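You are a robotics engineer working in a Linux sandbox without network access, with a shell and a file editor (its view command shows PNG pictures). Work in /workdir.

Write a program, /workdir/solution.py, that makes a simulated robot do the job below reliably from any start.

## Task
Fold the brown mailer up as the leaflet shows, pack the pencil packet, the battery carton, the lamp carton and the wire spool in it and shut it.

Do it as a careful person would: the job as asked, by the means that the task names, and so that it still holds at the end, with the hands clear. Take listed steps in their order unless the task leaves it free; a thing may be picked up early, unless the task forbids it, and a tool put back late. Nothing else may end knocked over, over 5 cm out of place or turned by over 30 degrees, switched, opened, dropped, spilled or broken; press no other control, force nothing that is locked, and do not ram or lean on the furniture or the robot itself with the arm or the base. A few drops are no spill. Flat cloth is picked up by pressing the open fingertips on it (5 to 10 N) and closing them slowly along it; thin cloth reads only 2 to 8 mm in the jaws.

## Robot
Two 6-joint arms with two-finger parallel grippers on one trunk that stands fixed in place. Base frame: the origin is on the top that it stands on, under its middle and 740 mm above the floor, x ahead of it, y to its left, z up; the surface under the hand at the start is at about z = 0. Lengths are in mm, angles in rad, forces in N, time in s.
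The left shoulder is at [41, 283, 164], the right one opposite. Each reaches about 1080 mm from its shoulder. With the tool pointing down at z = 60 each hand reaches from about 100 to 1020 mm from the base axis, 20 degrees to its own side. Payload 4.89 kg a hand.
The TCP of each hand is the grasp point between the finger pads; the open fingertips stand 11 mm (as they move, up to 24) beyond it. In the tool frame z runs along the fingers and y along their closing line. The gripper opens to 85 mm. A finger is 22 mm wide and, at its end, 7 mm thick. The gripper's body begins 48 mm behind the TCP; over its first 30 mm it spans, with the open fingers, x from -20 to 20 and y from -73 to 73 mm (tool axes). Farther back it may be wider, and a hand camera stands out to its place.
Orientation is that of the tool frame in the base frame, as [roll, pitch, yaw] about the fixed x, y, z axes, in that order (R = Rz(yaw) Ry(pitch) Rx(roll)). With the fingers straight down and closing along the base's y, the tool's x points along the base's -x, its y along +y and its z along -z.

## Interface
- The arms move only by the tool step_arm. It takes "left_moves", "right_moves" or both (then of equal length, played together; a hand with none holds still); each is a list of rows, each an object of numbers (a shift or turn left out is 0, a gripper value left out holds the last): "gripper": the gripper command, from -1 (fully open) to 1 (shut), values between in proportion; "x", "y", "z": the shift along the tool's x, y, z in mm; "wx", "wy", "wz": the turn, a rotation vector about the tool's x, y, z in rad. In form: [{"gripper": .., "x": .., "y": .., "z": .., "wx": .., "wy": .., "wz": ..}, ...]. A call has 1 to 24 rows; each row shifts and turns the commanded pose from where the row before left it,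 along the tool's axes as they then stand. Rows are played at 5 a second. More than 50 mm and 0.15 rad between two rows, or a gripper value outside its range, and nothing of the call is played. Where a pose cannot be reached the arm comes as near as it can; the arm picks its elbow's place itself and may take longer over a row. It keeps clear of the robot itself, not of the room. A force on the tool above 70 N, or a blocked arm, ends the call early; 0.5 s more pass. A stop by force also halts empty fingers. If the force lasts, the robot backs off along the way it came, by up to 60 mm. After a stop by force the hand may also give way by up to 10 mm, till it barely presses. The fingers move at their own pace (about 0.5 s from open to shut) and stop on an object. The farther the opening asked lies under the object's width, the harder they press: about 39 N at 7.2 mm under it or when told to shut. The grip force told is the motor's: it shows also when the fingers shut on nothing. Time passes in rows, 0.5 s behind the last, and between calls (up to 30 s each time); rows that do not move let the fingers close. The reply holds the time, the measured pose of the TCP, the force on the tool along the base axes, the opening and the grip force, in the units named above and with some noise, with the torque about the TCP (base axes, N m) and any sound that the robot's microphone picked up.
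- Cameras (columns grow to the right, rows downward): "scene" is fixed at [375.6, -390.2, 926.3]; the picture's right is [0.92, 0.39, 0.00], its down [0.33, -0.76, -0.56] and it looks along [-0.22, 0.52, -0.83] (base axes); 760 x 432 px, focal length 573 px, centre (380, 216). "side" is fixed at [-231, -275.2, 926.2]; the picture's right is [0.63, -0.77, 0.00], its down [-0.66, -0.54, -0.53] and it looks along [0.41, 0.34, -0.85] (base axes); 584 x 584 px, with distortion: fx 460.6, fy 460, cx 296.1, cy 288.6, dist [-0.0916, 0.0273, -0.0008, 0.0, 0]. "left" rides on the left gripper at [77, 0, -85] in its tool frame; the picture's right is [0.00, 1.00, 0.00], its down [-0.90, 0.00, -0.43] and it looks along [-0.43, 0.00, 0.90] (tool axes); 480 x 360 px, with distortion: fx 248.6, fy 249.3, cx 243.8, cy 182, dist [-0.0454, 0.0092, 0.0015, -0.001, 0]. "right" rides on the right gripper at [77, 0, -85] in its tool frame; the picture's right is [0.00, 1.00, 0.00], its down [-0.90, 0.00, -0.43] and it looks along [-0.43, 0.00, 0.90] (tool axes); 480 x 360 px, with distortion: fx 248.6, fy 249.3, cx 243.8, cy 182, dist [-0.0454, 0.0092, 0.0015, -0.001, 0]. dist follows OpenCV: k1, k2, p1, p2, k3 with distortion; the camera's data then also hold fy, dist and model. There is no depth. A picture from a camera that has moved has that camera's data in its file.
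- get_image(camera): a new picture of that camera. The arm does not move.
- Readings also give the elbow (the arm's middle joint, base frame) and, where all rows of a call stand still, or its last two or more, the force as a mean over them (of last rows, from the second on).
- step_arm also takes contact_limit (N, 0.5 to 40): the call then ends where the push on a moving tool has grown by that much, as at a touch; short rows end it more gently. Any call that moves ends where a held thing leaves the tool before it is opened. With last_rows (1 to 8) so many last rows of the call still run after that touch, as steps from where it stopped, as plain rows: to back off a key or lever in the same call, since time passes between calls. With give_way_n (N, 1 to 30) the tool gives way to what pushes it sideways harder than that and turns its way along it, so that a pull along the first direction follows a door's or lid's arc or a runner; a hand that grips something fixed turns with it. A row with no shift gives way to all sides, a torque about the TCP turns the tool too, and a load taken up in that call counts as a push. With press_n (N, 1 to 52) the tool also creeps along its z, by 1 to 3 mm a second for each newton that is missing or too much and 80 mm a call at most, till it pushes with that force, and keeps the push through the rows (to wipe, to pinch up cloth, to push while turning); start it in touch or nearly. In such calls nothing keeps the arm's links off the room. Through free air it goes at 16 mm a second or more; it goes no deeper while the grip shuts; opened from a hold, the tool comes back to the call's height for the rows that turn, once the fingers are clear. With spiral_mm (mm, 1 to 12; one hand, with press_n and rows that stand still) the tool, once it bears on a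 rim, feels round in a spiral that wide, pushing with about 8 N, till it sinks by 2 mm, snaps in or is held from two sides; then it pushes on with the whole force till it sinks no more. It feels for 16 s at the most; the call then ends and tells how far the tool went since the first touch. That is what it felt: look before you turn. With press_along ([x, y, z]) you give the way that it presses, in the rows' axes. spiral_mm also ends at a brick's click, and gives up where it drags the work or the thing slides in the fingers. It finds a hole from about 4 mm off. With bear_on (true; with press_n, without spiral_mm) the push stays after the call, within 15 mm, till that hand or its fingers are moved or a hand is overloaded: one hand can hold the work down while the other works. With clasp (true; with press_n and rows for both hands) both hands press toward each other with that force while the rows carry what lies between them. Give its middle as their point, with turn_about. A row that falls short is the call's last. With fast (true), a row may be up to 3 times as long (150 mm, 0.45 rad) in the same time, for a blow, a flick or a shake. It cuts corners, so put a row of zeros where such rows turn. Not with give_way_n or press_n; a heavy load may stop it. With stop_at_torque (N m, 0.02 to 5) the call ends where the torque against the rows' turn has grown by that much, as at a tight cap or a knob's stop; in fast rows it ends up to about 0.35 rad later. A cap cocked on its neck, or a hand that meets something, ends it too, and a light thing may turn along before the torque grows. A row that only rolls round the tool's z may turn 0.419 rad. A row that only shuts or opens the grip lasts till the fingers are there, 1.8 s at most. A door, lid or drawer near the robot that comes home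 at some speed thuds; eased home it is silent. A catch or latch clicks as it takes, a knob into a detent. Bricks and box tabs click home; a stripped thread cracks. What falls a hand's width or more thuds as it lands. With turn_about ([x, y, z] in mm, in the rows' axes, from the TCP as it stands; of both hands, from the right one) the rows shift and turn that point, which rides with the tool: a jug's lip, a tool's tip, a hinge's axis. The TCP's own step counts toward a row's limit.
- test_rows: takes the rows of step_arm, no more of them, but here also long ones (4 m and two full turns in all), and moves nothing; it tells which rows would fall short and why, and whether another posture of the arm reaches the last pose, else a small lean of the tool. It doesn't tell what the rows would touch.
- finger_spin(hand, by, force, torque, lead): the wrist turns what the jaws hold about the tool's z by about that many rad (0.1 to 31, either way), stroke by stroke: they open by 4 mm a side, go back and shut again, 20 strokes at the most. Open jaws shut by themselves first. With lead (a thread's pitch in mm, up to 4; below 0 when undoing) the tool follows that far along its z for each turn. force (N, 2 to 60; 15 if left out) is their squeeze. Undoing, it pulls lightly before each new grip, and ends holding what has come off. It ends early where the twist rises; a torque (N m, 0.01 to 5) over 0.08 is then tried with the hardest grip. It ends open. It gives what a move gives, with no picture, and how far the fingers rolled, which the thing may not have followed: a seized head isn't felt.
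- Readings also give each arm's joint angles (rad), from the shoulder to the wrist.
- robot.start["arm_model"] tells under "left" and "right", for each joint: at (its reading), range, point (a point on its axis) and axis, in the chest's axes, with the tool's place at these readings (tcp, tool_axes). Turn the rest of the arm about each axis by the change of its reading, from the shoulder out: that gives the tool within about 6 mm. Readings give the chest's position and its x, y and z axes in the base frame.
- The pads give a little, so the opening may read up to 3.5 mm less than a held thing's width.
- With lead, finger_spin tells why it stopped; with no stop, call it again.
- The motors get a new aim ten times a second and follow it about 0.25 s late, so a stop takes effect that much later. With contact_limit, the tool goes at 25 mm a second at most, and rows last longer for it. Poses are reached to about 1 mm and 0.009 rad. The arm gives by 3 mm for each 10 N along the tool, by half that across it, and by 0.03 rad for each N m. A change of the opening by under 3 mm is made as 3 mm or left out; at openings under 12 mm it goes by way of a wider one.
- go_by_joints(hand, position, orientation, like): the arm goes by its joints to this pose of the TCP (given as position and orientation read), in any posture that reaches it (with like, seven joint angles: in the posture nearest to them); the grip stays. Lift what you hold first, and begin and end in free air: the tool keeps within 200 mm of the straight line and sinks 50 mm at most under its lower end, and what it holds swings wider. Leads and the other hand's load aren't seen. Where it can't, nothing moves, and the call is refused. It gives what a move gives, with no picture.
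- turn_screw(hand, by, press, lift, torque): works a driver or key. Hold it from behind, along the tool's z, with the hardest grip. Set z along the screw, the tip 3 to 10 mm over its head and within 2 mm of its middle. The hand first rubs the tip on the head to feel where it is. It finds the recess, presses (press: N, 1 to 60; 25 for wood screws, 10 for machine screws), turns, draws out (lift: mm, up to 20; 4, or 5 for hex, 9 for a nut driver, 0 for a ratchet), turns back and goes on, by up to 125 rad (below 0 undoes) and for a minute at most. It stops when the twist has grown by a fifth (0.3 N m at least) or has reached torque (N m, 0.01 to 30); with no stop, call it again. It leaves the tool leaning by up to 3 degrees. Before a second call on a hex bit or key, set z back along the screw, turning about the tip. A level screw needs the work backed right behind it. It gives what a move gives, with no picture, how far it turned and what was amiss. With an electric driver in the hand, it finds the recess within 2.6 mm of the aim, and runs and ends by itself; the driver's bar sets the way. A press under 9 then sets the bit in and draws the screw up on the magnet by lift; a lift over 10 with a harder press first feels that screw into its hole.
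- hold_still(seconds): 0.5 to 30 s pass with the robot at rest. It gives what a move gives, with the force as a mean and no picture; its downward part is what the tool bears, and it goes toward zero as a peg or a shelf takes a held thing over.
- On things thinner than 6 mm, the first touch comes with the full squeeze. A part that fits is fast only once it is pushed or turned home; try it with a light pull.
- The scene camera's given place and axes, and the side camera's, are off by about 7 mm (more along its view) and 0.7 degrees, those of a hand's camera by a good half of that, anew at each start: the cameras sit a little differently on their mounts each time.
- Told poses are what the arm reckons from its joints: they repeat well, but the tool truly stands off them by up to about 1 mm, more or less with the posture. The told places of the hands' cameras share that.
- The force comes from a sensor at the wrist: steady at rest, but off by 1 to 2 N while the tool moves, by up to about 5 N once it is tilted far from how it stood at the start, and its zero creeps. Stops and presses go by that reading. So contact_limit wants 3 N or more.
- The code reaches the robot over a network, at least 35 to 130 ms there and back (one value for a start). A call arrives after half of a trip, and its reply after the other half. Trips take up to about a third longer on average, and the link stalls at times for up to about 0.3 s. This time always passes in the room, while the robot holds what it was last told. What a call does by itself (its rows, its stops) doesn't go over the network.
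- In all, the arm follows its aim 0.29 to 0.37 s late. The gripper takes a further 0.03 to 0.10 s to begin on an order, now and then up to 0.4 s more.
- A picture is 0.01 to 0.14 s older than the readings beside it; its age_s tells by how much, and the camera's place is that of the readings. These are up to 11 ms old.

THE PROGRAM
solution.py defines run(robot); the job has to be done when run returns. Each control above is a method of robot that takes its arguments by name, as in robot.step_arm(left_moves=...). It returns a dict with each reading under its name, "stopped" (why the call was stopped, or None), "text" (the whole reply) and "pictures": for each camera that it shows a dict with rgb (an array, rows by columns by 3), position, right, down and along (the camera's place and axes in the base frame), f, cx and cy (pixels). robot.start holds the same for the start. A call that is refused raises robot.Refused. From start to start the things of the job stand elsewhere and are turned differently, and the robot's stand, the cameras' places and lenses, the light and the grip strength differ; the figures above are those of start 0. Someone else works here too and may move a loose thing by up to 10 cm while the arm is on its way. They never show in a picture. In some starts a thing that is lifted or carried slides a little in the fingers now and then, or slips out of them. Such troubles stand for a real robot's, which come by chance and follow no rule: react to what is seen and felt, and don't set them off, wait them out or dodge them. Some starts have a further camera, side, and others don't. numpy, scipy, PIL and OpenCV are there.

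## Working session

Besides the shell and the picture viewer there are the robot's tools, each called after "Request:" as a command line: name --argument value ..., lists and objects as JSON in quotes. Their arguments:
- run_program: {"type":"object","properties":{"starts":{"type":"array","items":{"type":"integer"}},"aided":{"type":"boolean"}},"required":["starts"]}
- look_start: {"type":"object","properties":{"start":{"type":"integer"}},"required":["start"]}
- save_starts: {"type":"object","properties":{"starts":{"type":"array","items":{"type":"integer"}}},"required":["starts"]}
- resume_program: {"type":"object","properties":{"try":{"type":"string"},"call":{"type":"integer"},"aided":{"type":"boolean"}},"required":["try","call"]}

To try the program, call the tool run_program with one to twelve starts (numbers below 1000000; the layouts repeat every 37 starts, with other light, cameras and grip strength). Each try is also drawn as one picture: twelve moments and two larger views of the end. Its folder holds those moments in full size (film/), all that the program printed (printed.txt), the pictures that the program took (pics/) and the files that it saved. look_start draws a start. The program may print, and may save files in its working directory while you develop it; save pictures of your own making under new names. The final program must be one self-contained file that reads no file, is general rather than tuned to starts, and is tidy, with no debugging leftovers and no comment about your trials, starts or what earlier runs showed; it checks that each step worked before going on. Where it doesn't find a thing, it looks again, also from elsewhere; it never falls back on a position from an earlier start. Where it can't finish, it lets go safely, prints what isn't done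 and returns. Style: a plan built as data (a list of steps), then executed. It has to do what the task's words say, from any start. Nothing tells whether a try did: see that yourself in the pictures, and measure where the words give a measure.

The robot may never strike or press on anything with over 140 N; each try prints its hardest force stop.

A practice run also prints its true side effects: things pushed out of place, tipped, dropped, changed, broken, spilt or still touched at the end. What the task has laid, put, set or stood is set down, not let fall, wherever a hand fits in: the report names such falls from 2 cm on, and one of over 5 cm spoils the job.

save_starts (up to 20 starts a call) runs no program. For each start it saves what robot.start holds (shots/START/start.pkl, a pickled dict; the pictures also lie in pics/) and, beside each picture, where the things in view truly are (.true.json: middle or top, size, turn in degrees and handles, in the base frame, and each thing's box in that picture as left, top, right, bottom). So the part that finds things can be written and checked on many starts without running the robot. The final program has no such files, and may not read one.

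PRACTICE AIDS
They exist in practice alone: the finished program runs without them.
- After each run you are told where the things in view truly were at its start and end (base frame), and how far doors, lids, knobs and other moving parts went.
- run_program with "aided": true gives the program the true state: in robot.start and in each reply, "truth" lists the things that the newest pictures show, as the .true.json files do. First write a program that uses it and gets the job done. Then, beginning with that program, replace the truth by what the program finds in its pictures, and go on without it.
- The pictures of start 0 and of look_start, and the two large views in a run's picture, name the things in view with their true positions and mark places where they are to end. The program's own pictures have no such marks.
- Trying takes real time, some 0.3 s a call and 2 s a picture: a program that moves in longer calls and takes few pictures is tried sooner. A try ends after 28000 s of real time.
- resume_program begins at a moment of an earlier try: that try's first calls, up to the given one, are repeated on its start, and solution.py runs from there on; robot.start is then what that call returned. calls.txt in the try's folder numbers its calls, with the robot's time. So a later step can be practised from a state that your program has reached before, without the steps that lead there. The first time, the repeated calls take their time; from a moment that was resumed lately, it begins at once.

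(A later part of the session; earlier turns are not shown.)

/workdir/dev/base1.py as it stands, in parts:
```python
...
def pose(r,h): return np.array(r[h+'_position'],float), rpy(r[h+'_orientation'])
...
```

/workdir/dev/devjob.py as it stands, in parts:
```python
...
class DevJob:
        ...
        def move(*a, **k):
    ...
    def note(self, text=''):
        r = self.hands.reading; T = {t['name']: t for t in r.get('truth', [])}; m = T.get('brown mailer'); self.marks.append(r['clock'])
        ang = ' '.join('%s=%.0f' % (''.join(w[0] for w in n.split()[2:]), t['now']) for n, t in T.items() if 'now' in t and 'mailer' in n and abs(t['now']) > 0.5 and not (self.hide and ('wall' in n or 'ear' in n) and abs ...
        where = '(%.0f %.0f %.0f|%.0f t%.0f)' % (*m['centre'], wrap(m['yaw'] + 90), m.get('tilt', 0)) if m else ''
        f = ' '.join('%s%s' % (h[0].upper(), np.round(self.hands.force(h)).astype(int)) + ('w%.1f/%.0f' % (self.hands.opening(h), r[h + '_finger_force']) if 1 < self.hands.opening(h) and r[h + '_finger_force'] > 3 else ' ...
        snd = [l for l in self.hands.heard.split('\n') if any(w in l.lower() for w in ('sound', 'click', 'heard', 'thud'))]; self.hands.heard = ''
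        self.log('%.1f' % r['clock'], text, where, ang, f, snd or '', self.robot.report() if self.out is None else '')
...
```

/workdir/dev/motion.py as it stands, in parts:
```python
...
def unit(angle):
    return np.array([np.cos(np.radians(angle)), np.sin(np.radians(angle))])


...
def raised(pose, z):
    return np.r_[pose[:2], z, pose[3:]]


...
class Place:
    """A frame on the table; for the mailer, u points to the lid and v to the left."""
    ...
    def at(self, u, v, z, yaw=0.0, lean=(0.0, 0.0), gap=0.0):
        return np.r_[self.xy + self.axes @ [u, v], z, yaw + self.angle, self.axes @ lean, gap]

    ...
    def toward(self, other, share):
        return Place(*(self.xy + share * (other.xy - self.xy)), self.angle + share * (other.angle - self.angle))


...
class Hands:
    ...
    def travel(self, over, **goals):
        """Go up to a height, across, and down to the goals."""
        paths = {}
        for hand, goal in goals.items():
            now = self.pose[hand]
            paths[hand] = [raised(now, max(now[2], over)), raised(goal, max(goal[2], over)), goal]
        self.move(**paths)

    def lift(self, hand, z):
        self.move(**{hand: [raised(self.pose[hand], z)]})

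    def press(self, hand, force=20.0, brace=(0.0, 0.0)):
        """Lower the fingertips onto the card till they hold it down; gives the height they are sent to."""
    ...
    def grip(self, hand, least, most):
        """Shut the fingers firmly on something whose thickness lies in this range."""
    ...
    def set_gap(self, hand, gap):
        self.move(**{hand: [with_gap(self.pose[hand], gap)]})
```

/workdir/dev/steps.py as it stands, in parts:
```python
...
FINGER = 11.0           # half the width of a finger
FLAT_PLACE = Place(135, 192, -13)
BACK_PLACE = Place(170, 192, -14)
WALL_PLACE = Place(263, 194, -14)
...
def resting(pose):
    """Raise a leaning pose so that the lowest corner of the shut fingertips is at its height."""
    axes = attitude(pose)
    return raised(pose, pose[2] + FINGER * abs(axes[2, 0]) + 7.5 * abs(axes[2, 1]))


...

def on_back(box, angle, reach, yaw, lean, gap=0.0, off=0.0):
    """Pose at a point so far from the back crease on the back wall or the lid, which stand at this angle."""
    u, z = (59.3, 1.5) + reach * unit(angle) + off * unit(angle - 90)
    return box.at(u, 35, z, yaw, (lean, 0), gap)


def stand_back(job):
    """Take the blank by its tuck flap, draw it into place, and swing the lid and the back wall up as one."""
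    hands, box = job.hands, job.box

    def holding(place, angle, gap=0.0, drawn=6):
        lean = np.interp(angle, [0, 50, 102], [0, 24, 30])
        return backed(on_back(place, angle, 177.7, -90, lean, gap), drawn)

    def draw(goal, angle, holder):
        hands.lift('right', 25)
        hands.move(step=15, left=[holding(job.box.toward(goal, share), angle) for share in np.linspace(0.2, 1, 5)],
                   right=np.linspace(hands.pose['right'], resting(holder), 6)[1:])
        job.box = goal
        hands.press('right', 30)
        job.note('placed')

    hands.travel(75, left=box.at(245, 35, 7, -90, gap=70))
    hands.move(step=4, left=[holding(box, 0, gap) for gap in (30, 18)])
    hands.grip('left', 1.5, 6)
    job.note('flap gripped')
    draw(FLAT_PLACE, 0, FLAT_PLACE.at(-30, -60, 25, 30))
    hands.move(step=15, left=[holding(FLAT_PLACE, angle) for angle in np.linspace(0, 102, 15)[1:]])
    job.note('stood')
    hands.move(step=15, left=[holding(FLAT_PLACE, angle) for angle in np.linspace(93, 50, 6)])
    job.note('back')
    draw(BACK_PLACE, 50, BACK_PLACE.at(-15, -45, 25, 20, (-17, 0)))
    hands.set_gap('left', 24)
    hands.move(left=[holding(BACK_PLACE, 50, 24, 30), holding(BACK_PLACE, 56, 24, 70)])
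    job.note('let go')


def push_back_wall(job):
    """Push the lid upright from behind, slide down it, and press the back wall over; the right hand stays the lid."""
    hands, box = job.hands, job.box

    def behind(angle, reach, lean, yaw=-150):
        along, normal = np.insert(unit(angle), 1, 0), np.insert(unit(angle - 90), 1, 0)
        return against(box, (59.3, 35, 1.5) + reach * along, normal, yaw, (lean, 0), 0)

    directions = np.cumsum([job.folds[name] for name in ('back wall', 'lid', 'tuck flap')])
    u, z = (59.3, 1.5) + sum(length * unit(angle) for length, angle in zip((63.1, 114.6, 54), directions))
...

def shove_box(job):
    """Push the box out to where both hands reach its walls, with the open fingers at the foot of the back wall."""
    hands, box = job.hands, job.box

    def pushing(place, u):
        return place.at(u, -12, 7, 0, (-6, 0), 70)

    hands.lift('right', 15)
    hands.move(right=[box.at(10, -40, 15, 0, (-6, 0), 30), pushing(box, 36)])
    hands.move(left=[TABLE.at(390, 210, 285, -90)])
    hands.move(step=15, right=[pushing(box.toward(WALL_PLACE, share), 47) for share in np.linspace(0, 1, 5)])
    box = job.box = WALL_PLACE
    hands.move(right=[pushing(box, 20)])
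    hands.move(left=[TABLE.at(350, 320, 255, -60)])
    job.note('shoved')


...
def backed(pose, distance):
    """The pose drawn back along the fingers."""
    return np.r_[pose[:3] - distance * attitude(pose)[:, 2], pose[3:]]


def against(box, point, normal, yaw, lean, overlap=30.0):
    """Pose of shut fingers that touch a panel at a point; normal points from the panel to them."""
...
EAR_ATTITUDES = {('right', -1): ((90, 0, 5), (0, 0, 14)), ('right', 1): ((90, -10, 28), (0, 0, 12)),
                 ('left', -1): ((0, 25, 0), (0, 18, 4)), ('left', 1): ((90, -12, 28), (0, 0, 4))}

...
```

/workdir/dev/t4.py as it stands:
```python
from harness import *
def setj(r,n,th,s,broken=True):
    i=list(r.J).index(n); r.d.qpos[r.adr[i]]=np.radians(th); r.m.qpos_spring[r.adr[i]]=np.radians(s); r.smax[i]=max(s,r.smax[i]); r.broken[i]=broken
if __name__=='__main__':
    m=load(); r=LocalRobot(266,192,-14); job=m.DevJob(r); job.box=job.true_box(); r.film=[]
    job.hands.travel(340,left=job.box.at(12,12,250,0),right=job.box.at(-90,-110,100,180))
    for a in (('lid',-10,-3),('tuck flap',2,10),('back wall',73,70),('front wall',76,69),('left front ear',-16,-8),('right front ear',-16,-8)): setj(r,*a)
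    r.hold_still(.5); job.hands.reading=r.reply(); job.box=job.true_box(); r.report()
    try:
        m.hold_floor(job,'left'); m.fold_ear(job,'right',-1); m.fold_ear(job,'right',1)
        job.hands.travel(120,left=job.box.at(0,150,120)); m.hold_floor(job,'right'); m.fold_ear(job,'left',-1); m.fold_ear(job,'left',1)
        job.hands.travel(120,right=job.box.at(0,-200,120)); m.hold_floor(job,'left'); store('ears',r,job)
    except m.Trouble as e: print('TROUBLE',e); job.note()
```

```bash
cd /workdir; cat tmp/steps_old1.py | sed -n '/def stand_lid/,/def raise_front_wall/p'; grep -n "def lid_point" -A8 tmp/steps_old1.py; cat dev/t19.py dev/harness.py dev/dry.py dev/t21.py; cat dev/localsim.py
```

```text
def stand_lid(job):
    hands, box = job.hands, job.box
    v = 45
    hands.travel(75, left=box.at(245, v, 7, -90, gap=70))
    hands.move(step=4, left=[box.at(237, v, 7, -90, gap=30), box.at(237, v, 7, -90, gap=18)])
    hands.grip('left', 1.5, 6)
    job.note('flap gripped %.1f' % hands.opening('left'))
    hands.move(right=[raised(hands.pose['right'], 25), FLAT_PLACE.at(80, -55, 25, 30, (-6, -15))])
    hands.move(step=15, left=[box.toward(FLAT_PLACE, share).at(237, v, 8, -90) for share in np.linspace(0.2, 1, 5)])
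    box = job.box = FLAT_PLACE
    job.note('placed')
    hands.press('right', 14)
    hands.move(step=15, left=[box.at(122.4 + 114.6 * unit(a)[0], v, 7 + 114.6 * unit(a)[1], -90) for a in np.arange(7.5, 91, 7.5)])
    job.note('lid up')
    hands.move(left=[lid_point(box, 0, 90, -7, v, 16)])
    hands.move(step=5, left=[lid_point(box, 0, 90, 14, v, 16)])
    job.note('slid down')
    hands.grip('left', 1.5, 6)
    job.note('lid gripped %.1f' % hands.opening('left'))
    hands.lift('right', 25)


def raise_back_wall(job):
    hands, box = job.hands, job.box
    v = 45
    holder = resting(WALL_PLACE.at(-3, -15, 20, 20, (-18, -12)))
    hands.move(step=20, left=[lid_point(WALL_PLACE, 1, 90, 14, v)], right=[holder])
    box = job.box = WALL_PLACE
    hands.press('right')
    job.note('at wall place')
    rising = [(wall, 90, wall / 6) for wall in range(10, 91, 10)] + [(105, 87, 15), (115, 85, 10), (125, 84, 5)]
    hands.move(step=10, left=[lid_point(box, wall, lid, 14, v, tilt=tilt) for wall, lid, tilt in rising])
    job.note('over')
    hands.move(right=[raised(holder, 15), holder + [-50, -90, 30, 0, 0, 0, 0]])
    hands.move(step=6, left=[lid_point(box, wall, lid, 14, v, tilt=3) for wall, lid in ((140, 87), (152, 90), (163, 92))])
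    job.note('pressed')
    hands.move(step=8, left=[lid_point(box, wall, lid, 14, v) for wall, lid in ((150, 90), (135, 87), (120, 83), (105, 78), (85, 68))])
    job.note('back')
    hands.move(left=[lid_point(box, 85, 68, 14, v, 30), lid_point(box, 85, 68, 14, v, 60), lid_point(box, 85, 68, -75, v, 60)])
    job.note('let go')
    job.box = box.shifted(-5, 0)


def raise_front_wall(job):
110:def lid_point(box, wall, lid, depth, v=0.0, gap=0.0, tilt=0.0):
111-    """Pose of the left hand over the lid's end, for these directions of the back wall and the lid."""
112-    u, z = np.array([59.3, 1.5]) + 63.1 * unit(wall) + 114.6 * unit(lid) - depth * unit(lid - tilt)
113-    return box.at(u, v, z, -90, (90 - lid + tilt, 0), gap)
114-
115-
116-def stand_lid(job):
117-    hands, box = job.hands, job.box
118-    v = 45
from t4 import *
m=load(); r=LocalRobot(100,200,-12,kf=2.6); job=m.DevJob(r); job.box=job.true_box(); r.film=[]; hands=job.hands
m.come_out(job); hands.move(left=[job.box.at(267,10,100)],right=[m.resting(job.box.at(156,-5,100,90,(-17,-20)))]); hands.press('right')
setj(r,'tuck flap',49,45); r.hold_still(.5); r.report(); r.film=[]
try:
    m.stand_back(job); job.look_from('left',m.TABLE.at(345,205,262,-90),'plate'); m.push_back_wall(job); m.shove_box(job)
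except m.Trouble as e: print('TROUBLE',e); job.note()
sheet(r,n=12,at=[110,0,130],scale=.8,t0=52,az=-102,el=3)
import sys,time,os; sys.path.insert(0,'/workdir/dev')
from localsim import *
import types
np.set_printoptions(precision=1,suppress=True,linewidth=200)
def load():
    m=types.ModuleType('main'); src=''.join(open('/workdir/dev/'+f).read() for f in('motion.py','steps.py','devjob.py')); exec(compile(src,'main','exec'),m.__dict__); return m
def sheet(r,times=None,n=12,az=-90,el=8,at=None,scale=.9,cols=4,name='a',arms=False,t0=0,t1=1e9,W=400,Hh=330):
    F=[f for f in r.film if t0<=f[0]<=t1]; T=np.array([f[0] for f in F])
    if times is None: times=np.linspace(T[0],T[-1],n)
    ims=[]
    for t in times:
        f=F[np.argmin(abs(T-t))]; c=f[1][r.m.geom('base').id]*1000+np.array(at if at is not None else [60,0,120.])
        for a,e in zip(np.atleast_1d(az),np.atleast_1d(el)): ims.append(r.draw(f,c,a,e,scale,W,Hh,arms=arms))
    while len(ims)%cols: ims.append(ims[0]*0)
    cv2.imwrite(f'/workdir/tmp/{name}.png',np.vstack([np.hstack(ims[i:i+cols]) for i in range(0,len(ims),cols)]))
def store(name,r,job): pickle.dump((r.save(),job.hands.pose,(*job.box.xy,job.box.angle)),open(f'/workdir/tmp/{name}.st','wb'))
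def restore(m,name):
    b,pose,box=pickle.load(open(f'/workdir/tmp/{name}.st','rb')); r=LocalRobot.load(b); job=m.DevJob(r); job.hands.pose=pose; job.box=m.Place(*box); r.film=[]; r.report(); return r,job
from t6 import *
class Dry:
    """kinematics only"""
    def __init__(s,m,box,left,right):
        s.box=box; s.hands=s; s.m=m; s.pose=dict(left=np.array(left,float),right=np.array(right,float)); s.q={h:q_of(h,s.pose[h]) for h in H}; s.worst={}; s.out=[]; s.pressing=set(); s.extra=None
    def move(s,step=45,touch=None,**paths):
        for goals in zip(*paths.values()):
            n=max(s.m.Hands.rows_needed(s.pose[h],g,45) for h,g in zip(paths,goals)); a=dict(s.pose)
            for k in range(1,n+1):
                for h,g in zip(paths,goals):
                    s.pose[h]=a[h]+(g-a[h])*k/n; s.q[h],e=A[h].ik(*s.m.tool_frame(s.pose[h]),s.q[h])
                    if e>.003: s.worst['IK']=(-1,h)
                cl=clearance(A,s.q)
                if s.extra is not None:
                    for h in H:
                        c=caps(A[h],s.q[h],h)
                        for nm in('fore','w1','w2'):
                            p,b,r=c[nm]; t=np.clip((s.extra-p)@(b-p)/((b-p)@(b-p)),0,1); dd=np.linalg.norm(s.extra-p-t[:,None]*(b-p),axis=1).min()-r
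                            if dd<cl.get('card',(1e9,))[0]: cl['card']=(dd,h[0]+':'+nm)
                for key,v in cl.items():
                    if v[0]<s.worst.get(key,(LIM[key],))[0]: s.worst[key]=v
    def travel(s,over,**g): s.m.Hands.travel(s,over,**g)
    def lift(s,h,z): s.m.Hands.lift(s,h,z)
    def grip(s,h,*a): s.pose[h]=np.r_[s.pose[h][:6],0]
    def press(s,h,*a): s.move(**{h:[s.m.resting(s.m.raised(s.pose[h],3))]}); return 0
    def opening(s,h): return 3
    def note(s,t=''):
        if s.worst: s.out.append(t[:14]+': '+' '.join(f'{k}={v[0]:.0f}({v[1]})' for k,v in s.worst.items()))
        s.worst={}
from dry import *
import localsim; localsim.LIM.update(self=60,elbow=15,arms=60)
for att in (((0,25,0),(0,18,4)),((0,30,0),(0,20,4)),((-25,25,0),(-10,18,4)),((-40,26,0),(0,20,4)),((-25,28,-5),(0,20,4))):
  m.EAR_ATTITUDES['left',-1]=att; print(att)
  for pl in ((253,197,-13),(258,188,-16)):
    B=m.Place(*pl); j=Dry(m,B,B.at(8,145,170,0,(4,0)),B.at(2,-142,3)); m.fold_ear(j,'left',-1); print('   ',pl,j.out)
import numpy as np, mujoco, pickle, cv2, json, glob
from scipy.spatial.transform import Rotation as Rot
from scipy.spatial import ConvexHull
from kin import Arm, rv
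H=('left','right')
def mir(P): return [(u,-v) for u,v in P]
def rect(u0,u1,v0,v1): return [(u0,v0),(u1,v0),(u1,v1),(u0,v1)]
FE=[(-62,94.5),(-62,146),(-64,148),(-103,148),(-116,124),(-117.5,94.5)]
BE=[(63,95),(63,146),(65,148.5),(105,148.5),(118.5,125),(120,95)]
WG=[(125.5,87),(128,98),(141,115),(158,129),(175,139.5),(211,139.5),(230,87)]
# name,parent,hinge point,axis,polygon,length
PAN=[('front wall','base',(-59,0),(0,1),rect(-119.5,-59,-93,93),186),
     ('back wall','base',(59.3,0),(0,-1),rect(59.3,122.4,-93.5,93.5),187),
     ('lid','back wall',(122.4,0),(0,-1),rect(122.4,237,-87,87),172),
     ('tuck flap','lid',(237,0),(0,-1),[(237,-80),(270,-80),(284,-74),(291,-58),(291,58),(284,74),(270,80),(237,80)],160)]
for n,s in (('left',1),('right',-1)):
    f=(lambda P:P) if s>0 else mir
    PAN+=[(n+' front ear','front wall',(-90,s*94.5),(s,0),f(FE),56),(n+' back ear','back wall',(91,s*95),(s,0),f(BE),56),
      (n+' lid wing','lid',(178,s*87),(s,0),f(WG),105),(n+' outer wall','base',(0,s*98.2),(s,0),f(rect(-60,60,98.2,161)),118),
      (n+' wall top',n+' outer wall',(0,s*161),(s,0),f(rect(-56,56,161,168.5)),112),
      (n+' inner wall',n+' wall top',(0,s*168.5),(s,0),f([(-56,168.5),(56,168.5),(54,228.5),(-54,228.5)]),112)]
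ITEMS={'pencil packet':((94,32,17),(215,-165),-87,.03),'battery carton':((53,30,19),(153,-153),-95,.045),'lamp carton':((60,36,18),(90,-175),-84,.015),'wire spool':((40,40,19),(25,-157),-90,.02)}
def S(a): return ' '.join('%.6g'%x for x in np.ravel(a))
def M(a): return S(np.array(a,float)/1000)
def xml(x,y,psi,kf):
    assets=[]
    def geom(n,poly,o):
        V=[(u-o[0],v-o[1],z) for u,v in poly for z in (-1.5,1.5)]
        area=ConvexHull(np.array(poly)).volume
        P=np.array(poly)
        if len(poly)==4 and abs(np.ptp(P[:,0])*np.ptp(P[:,1])-area)<1:
            c=P.mean(0)-o; g=f'type="box" pos="{M([c[0],c[1],0])}" size="{M([np.ptp(P[:,0])/2,np.ptp(P[:,1])/2,1.5])}"'
        else:
            assets.append(f'<mesh name="{n}" vertex="{M(V)}"/>'); g=f'type="mesh" mesh="{n}"'
        return f'<geom name="{n}" {g} mass="{area*0.46e-6}" rgba=".75 .58 .36 1" contype="1" conaffinity="7"/>'
    def kids(p,o):
        t=''
        for n,par,h,a,poly,L in PAN:
            if par==p:
                k=0.38*L/1000*kf
                t+=f'<body name="{n}" pos="{M([h[0]-o[0],h[1]-o[1],0])}"><joint name="{n}" axis="{a[0]} {a[1]} 0" stiffness="{k}" damping="{k*0.03}" frictionloss="{k*0.175}" solreffriction="0.004 1" solimpfriction="0.999 0.9999 0.001" armature="2e-5" range="-100 170" solreflimit="0.004 1" solimplimit="0.99 0.999 0.001"/>'+geom(n,poly,np.array(h))+kids(n,h)+'</body>'
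        return t
    q=Rot.from_rotvec([0,0,np.radians(psi)]).as_quat()[[3,0,1,2]]
    card=f'<body name="base" pos="{M([x,y,1.5])}" quat="{S(q)}"><freejoint/>'+geom('base',rect(-59,59.3,-98.2,98.2),np.zeros(2))+kids('base',(0,0))+'</body>'
    g='';eq='';act=''
    assets.append('<mesh name="palm" vertex="%s"/>'%M([(sx*15,sy*yy,z) for sx in(1,-1) for sy in(1,-1) for yy,z in((36,-98),(42,-80),(26,-50),(10,-47))]))
    for i,h in enumerate(H):
        c=f'contype="{8<<i}" conaffinity="1" priority="1" friction="0.7" rgba="{.25+.2*i} .25 {.45-.2*i} 1" mass="0.02"'
        fing=''
        for s,sn in((1,'a'),(-1,'b')):
            fing+=f'<body name="{h}{sn}" gravcomp="1"><joint name="{h}{sn}" type="slide" axis="0 {s} 0" range="0 0.0426" armature="0.3" damping="60"/>'
            for gn,sz in(('pad',(11,3.75,18.75)),('brk',(8,3,17)),('fol',(14,14,6))): fing+=f'<geom name="{h} {gn}{sn}" type="box" size="{M(sz)}" {c}/>'
            fing+='</body>'
            for gn,sz in(('lnk',(19,6,33)),('cpl',(12,6.5,28))): fing+=f'<geom name="{h} {gn}{sn}" type="box" size="{M(sz)}" {c}/>'
        g+=f'''<body name="{h}m" mocap="true" pos="0 0 {1+i}"/><body name="{h}f" pos="0 0 {1+i}" gravcomp="1"><freejoint/><inertial pos="0 0 0" mass="20" diaginertia="1 1 1"/>
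<body name="{h}g" gravcomp="1"><joint name="{h}x" type="slide" axis="1 0 0" stiffness="6700" damping="150" armature="0.5"/><joint name="{h}y" type="slide" axis="0 1 0" stiffness="6700" damping="150" armature="0.5"/><joint name="{h}z" type="slide" axis="0 0 1" stiffness="3300" damping="110" armature="0.5"/>
<geom name="{h} body" type="cylinder" size="0.038 0.03" pos="0 0 -0.125" {c}/><geom name="{h} wrist" type="cylinder" size="0.04 0.07" pos="0 0 -0.22" {c}/><geom name="{h} palm" type="mesh" mesh="palm" {c}/>
<geom name="{h} rear" type="box" size="0.0125 0.018 0.021" pos="-0.0425 0 -0.101" {c}/><geom name="{h} cam" type="box" size="0.014 0.018 0.013" pos="0.081 0 -0.096" euler="0 -25 0" {c}/><geom name="{h} stalk" type="box" size="0.02 0.005 0.005" pos="0.053 0 -0.109" euler="0 -25 0" {c}/>{fing}</body></body>'''
        eq+=f'<weld body1="{h}m" body2="{h}f" solref="0.01 1" solimp="0.99 0.999 0.001"/><joint joint1="{h}a" joint2="{h}b" solref="0.004 1"/>'
        act+=f'<position name="{h}" joint="{h}a" kp="21600" forcerange="-78 78"/>'
    for n,s in(('left',1),('right',-1)):
        eq+=f'<joint name="{n}0" joint1="{n} outer wall" polycoef="1.5708 0 0 0 0" active="false" solref="0.02 1"/><joint name="{n}1" joint1="{n} wall top" polycoef="1.5708 0 0 0 0" active="false" solref="0.02 1"/><joint name="{n}2" joint1="{n} inner wall" polycoef="1.5708 0 0 0 0" active="false" solref="0.02 1"/>'
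    it=''
    for n,(sz,p,yaw,m) in ITEMS.items():
        sh=f'type="cylinder" size="0.02 0.0095"' if 'spool' in n else f'type="box" size="{M(np.array(sz)/2)}"'
        it+=f'<body name="{n}" pos="{M([p[0],p[1],sz[2]/2])}" euler="0 0 {yaw}"><freejoint/><geom name="{n}" {sh} mass="{m}" condim="4" contype="1" conaffinity="7" rgba=".2 .6 .3 1"/></body>'
    return f'''<mujoco><option timestep="0.001" integrator="implicitfast" cone="elliptic" impratio="20" noslip_iterations="0"><flag midphase="disable" multiccd="enable"/></option>
<default><geom friction="0.42" solref="0.004 1" solimp="0.99 0.999 0.0005"/></default><asset>{''.join(assets)}</asset>
<worldbody><geom name="table" type="plane" size="1 1 1" contype="2" conaffinity="24"/>{card}{g}{it}</worldbody><equality>{eq}</equality><actuator>{act}</actuator></mujoco>'''
def segd(a,b,c,d):
    u,v,w=b-a,d-c,a-c; A,B,C,Dd,E=u@u+1e-9,u@v,v@v+1e-9,u@w,v@w; den=A*C-B*B
    s=np.clip((B*E-C*Dd)/den,0,1) if den>1e-6 else 0.
    t=np.clip((B*s+E)/C,0,1); s=np.clip((B*t-Dd)/A,0,1)
    return np.linalg.norm(w+s*u-t*v)
def caps(arm,q,h):
    p,R,P,A=arm.fk(q); n=(P[1]-P[0]); n/=np.linalg.norm(n); T=lambda *l:p+R@np.array(l,float)
    e=P[2]-131*n; w2=(P[5]-P[4])/100
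    return {'base':(P[0]-[0,0,164],P[0]+[0,0,20],66),'shoulder':(P[0],P[1]+20*n,60),'upper':(P[1],P[2],50),'elbow':(e+20*n,e+140*n,55),'fore':(e,P[3],38),
     'w1':(P[3]-20*n,P[3]+120*n,40),'w2':(P[4]-20*w2,P[4]+100*w2,40),'w3':(P[5]-20*R[:,2],T(0,0,-125),40),'cam':(T(80,-5,-97),T(80,5,-97),21),'rear':(T(-38,0,-110),T(-38,0,-92),20),
     'knuck':(T(0,-48,-68),T(0,48,-68),20),'fing':(T(0,0,-50),T(0,0,10),14)}
POLE={'pole':(np.array([0,0,80.]),np.array([-110,0,800.]),24),'polebase':(np.array([0,0,0.]),np.array([0,0,60.]),50),'bracket':(np.array([-70,0,90.]),np.array([30,0,90.]),28)}
def leaflets():
    L=[]
    for f in sorted(glob.glob('/workdir/shots/*/pics/000_side.true.json')):
        for t in json.load(open(f))['things']:
            if t['name']=='mailer leaflet': L.append((*t['centre'][:2],np.radians(t['yaw']+90)))
    return np.array(L)
LEAF=leaflets()
def leafd(P):
    d=P[:,None,:2]-LEAF[None,:,:2]; c,s=np.cos(LEAF[:,2]),np.sin(LEAF[:,2]); u=d[...,0]*c+d[...,1]*s; v=-d[...,0]*s+d[...,1]*c; z=P[:,2:3]
    t=np.clip(((u+96)*96+z*265)/(96**2+265**2),0,1); du=u+96-96*t; dz=z-265*t
    inside=(du>0)&(z<265)
    return np.hypot(np.where(inside,0,np.hypot(du,dz)),np.maximum(abs(v)-210,0)).min(1)
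SELF=[(a,b) for a in('w2','w3','cam','rear','knuck','fing') for b in('base','shoulder','upper')]+[('w1','base'),('w1','shoulder'),('cam','fore'),('w3','fore'),('cam','w1')]
def clearance(arms,q):
    C={h:caps(arms[h],q[h],h) for h in H}; out={}
    def put(k,v,n):
        if v<out.get(k,(1e9,))[0]: out[k]=(v,n)
    for a,(p,r,ra) in C['left'].items():
        for b,(s,t,rb) in C['right'].items():
            if np.abs(p+r-s-t).max()<900: put('arms',segd(p,r,s,t)-ra-rb,a+'-'+b)
    for h in H:
        c=C[h]
        for a,b in SELF: put('self',segd(*c[a][:2],*c[b][:2])-c[a][2]-c[b][2],h[0]+':'+a+'-'+b)
        for a,(p,r,ra) in c.items():
            if a in('base','shoulder'): continue
            for b,(s,t,rb) in POLE.items(): put('pole',segd(p,r,s,t)-ra-rb,h[0]+':'+a)
            put('leaf',leafd(np.linspace(p,r,5)).min()-ra,h[0]+':'+a)
            if a not in('fing','knuck'): put('table',min(p[2],r[2])-ra,h[0]+':'+a)
            put('wall',min(p[1],r[1])-ra+630,h[0]+':'+a)
            for pt in(p,r): put('shelf',np.hypot(max(405-pt[0],0),max(630-pt[2],0))-ra,h[0]+':'+a)
        mg=np.degrees(arms[h].margin(q[h])); put('joint',mg.min(),h[0]+':'+str(mg.argmin()))
        put('elbow',np.degrees(2.76-abs(q[h][2])),h[0])
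        put('wrist',np.degrees(min(abs(q[h][4]),np.pi-abs(q[h][4]))),h[0])
    return out
LIM=dict(card=15,wall=12,elbow=1.5,arms=25,self=20,pole=20,leaf=15,table=15,shelf=20,joint=4,wrist=15)
class Refused(Exception): pass
class LocalRobot:
    Refused=Refused
    def __init__(s,x,y,psi,start=0,kf=1,seed=None,err=0,check=True):
        s.m=m=mujoco.MjModel.from_xml_string(xml(x,y,psi,kf)); s.d=d=mujoco.MjData(m); s.check=check
        st=pickle.load(open(f'/workdir/shots/{start}/start.pkl','rb')); s.rng=np.random.default_rng(seed)
        s.arms={h:Arm(st['arm_model'][h]) for h in H}; s.q={h:s.arms[h].at.copy() for h in H}
        s.cmd={h:(np.array(st[h+'_position']),Rot.from_euler('xyz',st[h+'_orientation']).as_matrix()) for h in H}
        s.act={h:s.cmd[h] for h in H}; s.gap={h:85.2 for h in H}; s.gapa=dict(s.gap); s.err=err; s.off={h:s.rng.uniform(-1,1,3)*err for h in H}
        s.J={n:m.joint(n) for n,*_ in PAN}; s.adr=np.array([j.qposadr[0] for j in s.J.values()]); s.smax=np.zeros(len(PAN)); s.k=np.array([j.stiffness[0] for j in s.J.values()]); s.broken=np.zeros(len(PAN),bool); s.frames=[]; s.touch={}; s.worst={}; s.sound=[]; s.film=None; s.peak={h:0 for h in H}
        for h in H:
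            a=m.body(h+'f').jntadr[0]; a=m.jnt_qposadr[a]; d.qpos[a:a+3]=(s.cmd[h][0]+s.off[h])/1000; d.qpos[a+3:a+7]=Rot.from_matrix(s.cmd[h][1]).as_quat()[[3,0,1,2]]
            d.joint(h+'a').qpos=d.joint(h+'b').qpos=0.0426
        s.w0={h:-1 for h in H}; s.tick(s.cmd); s.start=s.reply(); s.start['arm_model']=st['arm_model']; s.start['pictures']={}
    def shape(s,h):
        w=s.d.joint(h+'a').qpos[0]*2000
        if abs(w-s.w0[h])<0.05: return
        s.w0[h]=w; m=s.m; dy=37-(85.4-w)/2; jz=-77.8+np.sqrt(57.5**2-dy*dy); tip=jz+44.5; jy=13.2+dy
        an=np.radians(-7+46*(85.4-w)/85.4); top=np.array([30.6+31.8*np.cos(an),-83.8+31.8*np.sin(an)])
        for sg,n in((1,'a'),(-1,'b')):
            for g,p in(('pad',(3.75,tip-18.75)),('brk',(10.3,tip-21)),('fol',(16,jz-2))): m.geom(f'{h} {g}{n}').pos=np.array([0,sg*p[0],p[1]])/1000
            for g,a,b in(('lnk',np.array([13.2,-77.8]),np.array([jy,jz])),('cpl',top,np.array([jy+18,jz-6.5]))):
                c=(a+b)/2; t=-sg*np.arctan2(*(b-a)); G=m.geom(f'{h} {g}{n}'); G.pos=np.array([0,sg*c[0],c[1]])/1000; G.quat=[np.cos(t/2),np.sin(t/2),0,0]
        m.geom_sameframe[:]=0
    def force(s,h):
        d=s.d; return s.act[h][1]@np.array([d.joint(h+'x').qpos[0]*6700,d.joint(h+'y').qpos[0]*6700,d.joint(h+'z').qpos[0]*3300])
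    def tick(s,aim):
        m,d=s.m,s.d
        for i,h in enumerate(H):
            p,R=s.act[h]; e=R.T@aim[h][1]; w=np.array([e[2,1]-e[1,2],e[0,2]-e[2,0],e[1,0]-e[0,1]])/2
            s.act[h]=(p+(aim[h][0]-p)*0.09,R@rv(w*0.09)); d.mocap_pos[i]=(s.act[h][0]+s.off[h])/1000; mujoco.mju_mat2Quat(d.mocap_quat[i],s.act[h][1].ravel())
            s.gapa[h]+=np.clip(s.gap[h]-s.gapa[h],-1.7,1.7); d.ctrl[i]=(s.gapa[h] if s.gapa[h]>0.1 else -7)/2000; s.shape(h)
        mujoco.mj_step(m,d,10)
        th=np.degrees(d.qpos[s.adr]); sp=np.degrees(m.qpos_spring[s.adr]); Y=30.7+0.613*s.smax
        s.broken|=abs(th)>14.5; m.jnt_stiffness[[j.id for j in s.J.values()]]=s.k*np.where(s.broken,1,5.8)
        f=th-sp>Y; new=np.where(f,th-Y,sp); over=new>s.smax; new=np.where(over,(th-30.7)/1.613,new); new=np.where(f,np.maximum(new,sp),sp)
        new=np.minimum(new,th+np.maximum(Y/2,30)); s.smax=np.maximum(s.smax,new); m.qpos_spring[s.adr]=np.radians(new)
        for n,sg in(('left',1),('right',-1)):
            if not d.eq_active[m.equality(n+'0').id] and d.joint(n+' inner wall').qpos[0]+d.joint(n+' wall top').qpos[0]>2.9:
                b=d.body(n+' inner wall'); B=d.body('base'); t=B.xmat.reshape(3,3).T@(b.xpos+b.xmat.reshape(3,3)@[0,sg*.06,0]-B.xpos)*1000
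                if abs(sg*t[1]-90.7)<1.5 and abs(d.joint(n+' outer wall').qpos[0]-1.57)<0.1:
                    for k in '012': d.eq_active[m.equality(n+k).id]=1
                    s.sound.append('a click')
        if round(d.time*100)%5==0:
            for h in H: s.peak[h]=max(s.peak[h],np.linalg.norm(s.force(h)))
            for g1,g2 in d.contact.geom:
                a,b=m.geom(g1).name,m.geom(g2).name
                if (m.geom_contype[g1]>=8)!=(m.geom_contype[g2]>=8):
                    if m.geom_contype[g2]>=8: a,b=b,a
                    s.touch.setdefault(b,set()).add(a[0]+a.split()[1][:3])
        if s.film is not None and round(d.time*100)%20==0: s.film.append(s.snap())
    def snap(s): return (s.d.time,s.d.geom_xpos.copy(),s.d.geom_xmat.copy(),dict(s.q))
    def angles(s): return {n:np.degrees(s.d.qpos[j.qposadr[0]]) for n,j in s.J.items()}
    def truth(s):
        T=[]
        for n,b in [('brown mailer','base')]+[(n,n) for n in ITEMS]:
            B=s.d.body(b); R=B.xmat.reshape(3,3)
            T.append(dict(name=n,centre=list(B.xpos*1000),yaw=np.degrees(np.arctan2(R[1,0],R[0,0]))-(90 if b=='base' else 0),tilt=np.degrees(np.arccos(min(1,R[2,2])))))
        return T+[dict(name='brown mailer '+n,now=a) for n,a in s.angles().items()]
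    def reply(s,stopped=None):
        r=dict(stopped=stopped,clock=s.d.time,truth=s.truth(),text='\n'.join('sound: '+x for x in s.sound),pictures={}); s.sound=[]
        for h in H:
            B=s.d.body(h+'g'); r[h+'_position']=list(B.xpos*1000-s.off[h]); r[h+'_orientation']=list(Rot.from_matrix(B.xmat.reshape(3,3)).as_euler('xyz'))
            r[h+'_force']=list(s.force(h)); r[h+'_gripper_width']=s.d.joint(h+'a').qpos[0]*2000; r[h+'_finger_force']=abs(s.d.actuator_force[H.index(h)])/2
        return r
    def kin(s):
        for h in H:
            s.q[h],e=s.arms[h].ik(*s.cmd[h],s.q[h])
            if e>0.003: s.worst['IK']=(-1,h)
        pts=[]
        for n,par,hg,a,poly,L in PAN[2:4]:
            B=s.d.body(n); P=np.array(poly,float)-hg; P=np.vstack([P+(np.roll(P,1,0)-P)*t for t in(0,.25,.5,.75)]); pts.append(B.xpos*1000+np.c_[P,0*P[:,0]]@B.xmat.reshape(3,3).T)
        pts=np.vstack(pts); cl=clearance(s.arms,s.q)
        for h in H:
            c=caps(s.arms[h],s.q[h],h)
            for n in('fore','w1','w2'):
                a,b,r=c[n]; t=np.clip((pts-a)@(b-a)/((b-a)@(b-a)),0,1); dd=np.linalg.norm(pts-a-t[:,None]*(b-a),axis=1).min()-r
                if dd<cl.get('card',(1e9,))[0]: cl['card']=(dd,h[0]+':'+n)
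        for k,v in cl.items():
            if v[0]<s.worst.get(k,(LIM[k],))[0]: s.worst[k]=v
    def step_arm(s,left_moves=None,right_moves=None,contact_limit=None):
        rows=dict(left=left_moves,right=right_moves); n=max(len(r or []) for r in rows.values()); assert 1<=n<=24 and all(r is None or len(r)==n for r in rows.values())
        f0={h:s.force(h) for h in H}; stopped=None
        for i in range(n):
            a=dict(s.cmd); dl={}
            for h in H:
                r=rows[h][i] if rows[h] else {}
                t=np.array([r.get(k,0) for k in 'xyz']); w=np.array([r.get(k,0) for k in('wx','wy','wz')]); assert t@t<=2500.1 and w@w<=0.02251,(t,w)
                dl[h]=(a[h][1]@t,w)
                if 'gripper' in r: assert -1<=r['gripper']<=1; s.gap[h]=(1-r['gripper'])*42.6
            N=20 if not contact_limit else max(20,int(max(np.linalg.norm(dl[h][0]) for h in H)*4))
            for k in range(1,N+1):
                s.cmd={h:(a[h][0]+dl[h][0]*k/N,a[h][1]@rv(dl[h][1]*k/N)) for h in H}; s.tick(s.cmd)
                for h in H:
                    if contact_limit and rows[h] and np.linalg.norm(s.force(h)-f0[h])>contact_limit:
                        stopped=f'stopped in row {i+1}: the force on the tool changed by as much as was asked'; f=s.force(h)-f0[h]
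                        s.cmd[h]=(s.d.body(h+'g').xpos*1000-s.off[h]-f/np.linalg.norm(f)*0.3,s.cmd[h][1])
                    if np.linalg.norm(s.force(h))>70: stopped='stopped: force above 70 N'
                if stopped: break
            if s.check and any(np.abs(dl[h][0]).max()+np.abs(dl[h][1]).max()>0 for h in H): s.kin()
            if stopped: break
        if stopped:
            for h in H:
                if not(contact_limit and rows[h]): s.cmd[h]=(s.d.body(h+'g').xpos*1000-s.off[h],s.cmd[h][1])
        for k in range(70): s.tick(s.cmd)
        return s.reply(stopped)
    def hold_still(s,seconds):
        for k in range(int(seconds*100)): s.tick(s.cmd)
        return s.reply()
    def get_image(s,camera): return dict(truth=s.truth(),pictures={},stopped=None,text='')
    def report(s):
        t=' '.join(f"{k}<{','.join(sorted(v))}>" for k,v in s.touch.items()); w=' '.join(f'{k}={v[0]:.0f}({v[1]})' for k,v in s.worst.items()); pk='F%.0f/%.0f'%tuple(s.peak.values())
        s.touch={}; s.worst={}; s.peak={h:0 for h in H}; return pk+' '+t+('  !! '+w if w else '')
    def save(s): return pickle.dumps(({k:v for k,v in s.__dict__.items() if k not in('J','film')}))
    @staticmethod
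    def load(b):
        s=LocalRobot.__new__(LocalRobot); s.__dict__.update(pickle.loads(b)); s.J={n:s.m.joint(n) for n,*_ in PAN}; s.film=None; s.start=dict(s.start,**s.reply()); return s
    def draw(s,snap,at,az,el,scale=1.1,W=400,Hh=330,arms=False):
        t,X,R,q=snap; m=s.m; az,el=np.radians(az),np.radians(el)
        f=-np.array([np.cos(az)*np.cos(el),np.sin(az)*np.cos(el),np.sin(el)]); r=np.cross(f,[0,0,1]); r/=np.linalg.norm(r); C=np.array([r,np.cross(f,r),f])
        im=np.full((Hh,W,3),235,np.uint8); zb=np.full((Hh,W),1e9); ids=np.zeros((Hh,W),int); objs=[]
        ring=np.array([(np.cos(a),np.sin(a)) for a in np.arange(12)*np.pi/6])
        for g in range(1,m.ngeom):
            sz=m.geom_size[g]
            if m.geom_type[g]==6: V=np.array([(a,b,c) for a in(1,-1) for b in(1,-1) for c in(1,-1)])*sz
            elif m.geom_type[g]==5: V=np.array([(*(p*sz[0]),c*sz[1]) for p in ring for c in(1,-1)])
            else: k=m.geom_dataid[g]; V=m.mesh_vert[m.mesh_vertadr[k]:m.mesh_vertadr[k]+m.mesh_vertnum[k]]
            objs.append(((V@R[g].reshape(3,3).T+X[g])*1000,m.geom_rgba[g][:3]*255))
        if arms:
            ico=np.array([(a,b,c) for a in(1,0,-1) for b in(1,0,-1) for c in(1,0,-1) if a or b or c],float); ico/=np.linalg.norm(ico,axis=1)[:,None]
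            for h in H:
                for n,(a,b,rr) in list(caps(s.arms[h],q[h],h).items())[:7]+list(POLE.items()): objs.append((np.vstack([a+ico*rr,b+ico*rr]),np.array([170,190,210])))
        for k,(V,col) in enumerate(objs):
            P=(V-at)@C.T*scale+[W/2,Hh/2,0]; E=ConvexHull(P).equations
            x0,y0=np.maximum(np.floor(P.min(0)[:2]).astype(int),0); x1,y1=np.minimum(np.ceil(P.max(0)[:2]).astype(int),[W,Hh])
            if x1<=x0 or y1<=y0: continue
            mask=np.zeros((Hh,W),np.uint8); cv2.fillConvexPoly(mask,cv2.convexHull((P[:,:2]*16).astype(np.int32)),1,shift=4)
            E=np.unique(E[E[:,2]<-0.02].round(5),axis=0); xx,yy=np.meshgrid(np.arange(x0,x1),np.arange(y0,y1))
            Z=-(xx[...,None]*E[:,0]+yy[...,None]*E[:,1]+E[:,3])/E[:,2]; i=Z.argmax(-1); z=Z.max(-1); sl=np.s_[y0:y1,x0:x1]
            ok=(mask[sl]>0)&(z<zb[sl]); zb[sl][ok]=z[ok]; ids[sl][ok]=k+1; im[sl][ok]=np.clip((0.75+0.45*(E[:,:3]@[-.4,-.6,-.7]))[i][ok][:,None]*col,0,255)
        im[1:][ids[1:]!=ids[:-1]]=40; im[:,1:][ids[:,1:]!=ids[:,:-1]]=40
        cv2.putText(im,'%.1f'%t,(4,14),0,.45,(200,0,0)); return im[:,:,::-1]
```

```bash
cd /workdir; cp dev/steps.py tmp/steps_old2.py; python3 - <<'E'
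import re
s=open('dev/steps.py').read()
a=s.index("def on_back("); b=s.index("def shove_box(")
new='''def stand_back(job):
    """Take the blank by its tuck flap, draw it into place, and break the creases of the lid and the back wall."""
    hands = job.hands

    def holding(wall, lid, gap=0.0, drawn=6, place=None):
        u, z = (59.3, 1.5) + 63.1 * unit(wall) + 114.6 * unit(lid)
        return backed((place or job.box).at(u, 35, z, -90, (0.25 * wall, 0), gap), drawn)

    def draw(goal, lid, holder, force):
        hands.lift('right', 25)
        hands.move(step=15, left=[holding(0, lid, place=job.box.toward(goal, share)) for share in np.linspace(0.2, 1, 5)],
                   right=np.linspace(hands.pose['right'], resting(holder), 6)[1:])
        job.box = goal
        hands.press('right', force)
        job.note('placed')

    hands.travel(75, left=job.box.at(245, 35, 7, -90, gap=70))
    hands.move(step=4, left=[holding(0, 0, gap) for gap in (30, 18)])
    hands.grip('left', 1.5, 6)
    job.note('flap gripped')
    draw(FLAT_PLACE, 0, FLAT_PLACE.at(80, -55, 25, 30, (-6, -15)), 14)
    hands.move(step=15, left=[holding(0, lid) for lid in np.linspace(7.5, 90, 12)])
    job.note('lid up')
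    hands.move(step=15, left=[holding(0, lid) for lid in (80, 70, 60, 55)])
    draw(BACK_PLACE, 55, BACK_PLACE.at(-15, -45, 25, 20, (-20, 0)), 30)
    way = np.linspace((0, 55), (82, 112), 10)
    hands.move(step=15, left=[holding(*angles) for angles in way[1:]])
    job.note('cranked')
    hands.move(step=15, left=[holding(*angles) for angles in np.linspace(way[-1], (36, 74), 6)[1:]])
    job.note('back')
    hands.set_gap('left', 24)
    hands.move(left=[holding(36, 74, 24, 30), holding(36, 76, 24, 70)])
    job.note('let go')


def push_back_wall(job):
    """Push the lid upright from behind, slide down it, and press the back wall over; the right hand stays the lid."""
    hands, box = job.hands, job.box

    def behind(angle, reach, lean, yaw=-140):
        along, normal = np.insert(unit(angle), 1, 0), np.insert(unit(angle - 90), 1, 0)
        return against(box, (59.3, 35, 1.5) + reach * along, normal, yaw, (lean, 0), 0)

    directions = np.cumsum([job.folds[name] for name in ('back wall', 'lid', 'tuck flap')])
    u, z = (59.3, 1.5) + sum(length * unit(angle) for length, angle in zip((63.1, 114.6, 54), directions))
    rising = [box.at(u + 30, 35, z - 24, -110, (0, 0)), behind(72, 195, 12, -125), behind(86, 192, 26, -135)]
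    hands.move(left=[raised(rising[0], z + 30)])
    hands.move(step=20, left=rising)
    job.note('upright')
    hands.move(step=15, left=[behind(76, 100, 28), behind(66, 52, 32)])
    job.note('slid down')
    way = [behind(angle, 50, 32) for angle in np.linspace(76, 166, 10)]
    hands.move(step=10, left=way)
    job.note('wall pushed')
    hands.move(step=12, left=way[-2:0:-1])
    hands.move(step=12, left=[behind(78, 75, 34), behind(66, 120, 30), behind(62, 170, 18), behind(60, 225, 0), behind(62, 270, 0)])
    job.note('wall left')


'''
s=s[:a]+new+s[b:]
s=s.replace("FLAT_PLACE = Place(135, 192, -13)","FLAT_PLACE = Place(115, 196, -12)").replace("BACK_PLACE = Place(170, 192, -14)","BACK_PLACE = Place(195, 192, -14)")
s=s.replace("('left', -1): ((0, 25, 0), (0, 18, 4))","('left', -1): ((0, 31, 0), (0, 20, 4))")
open('dev/steps.py','w').write(s)
E
cd dev; time python3 t19.py
```

```text
20.5 flap gripped (100 200 2|-12 t0) tf=90 L[ 0  0 -3]w2.5/39 R[ 0  0 19]  F5/19 lid<rpad> tuck flap<lfol,llnk,lpad>
26.5 placed (115 196 2|-12 t0) l=2 tf=88 L[0 0 1]w2.5/39 R[ 0  0 16]  F4/18 lid<lpad,rpad> tuck flap<lfol,llnk,lpad> back wall<rpad>
29.6 lid up (108 197 3|-12 t1) l=85 tf=5 low=-1 rfe=1 rbe=1 row=1 L[12 -2 -2]w1.5/39 R[-15   4  17]  F15/24 back wall<rpad> lid<lpad,rrea> tuck flap<lfol,llnk,lpad>
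38.8 placed (188 190 1|-14 t0) bw=9 l=42 tf=40 rfe=1 rbe=1 L[-2  0 -2]w2.5/39 R[ 0 -1 28]  F11/34 back wall<rpad> lid<lpad,rrea> tuck flap<lfol,llnk,lpad,rrea> base<rpad>
43.1 cranked (187 190 1|-14 t0) bw=78 l=32 tf=-40 rfe=1 L[ 2  1 -3] R[-2  1 28]  F6/29 base<rpad> tuck flap<lfol,llnk,lpad>
45.8 back (187 190 1|-14 t0) bw=39 l=31 tf=11 L[-1 -1 -2]w2.5/39 R[-1  0 28]  F4/28 base<rpad> tuck flap<lfol,llnk,lpad>
47.8 let go (187 190 1|-14 t0) bw=34 l=34 tf=-1 L[0 0 0] R[-1  0 28]  F1/28 base<rpad> tuck flap<llnk,lpad>
49.1 look plate (187 190 1|-14 t0) bw=34 l=34 tf=-1 L[0 0 0] R[ 0  0 28]  F0/28 base<rpad>
53.5 upright (187 190 1|-14 t0) bw=51 l=49 tf=-2 L[0 0 0] R[ 0  0 28]  F1/28 base<rpad> tuck flap<lbrk,lpad>
56.4 slid down (187 190 1|-14 t0) bw=30 l=114 tf=-34 L[14 -3 14] R[-1  0 28]  F20/28 base<rpad> tuck flap<lpad,rrea> lid<lpad>
JUMP 33 brown mailer [np.float64(187.02054676376775), np.float64(190.28959832250948), np.float64(1.4786275911843254)] -104.02545798128982 [np.float64(144.05867220019232), np.float64(182.898978776933), np.float64(1.5823554294473159)] -83.92881184621088 {'left': array([225., 220.,  44.])}
TROUBLE stopped: force above 70 N
60.2  (144 183 2|6 t0) bw=18 l=133 tf=-84 L[2 2 7] R[0 0 1]  F68/39 base<rpad> lid<lpad,rlnk> tuck flap<rlnk,rrea>
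real	0m15.308s
user	0m15.227s
sys	0m0.128s
```

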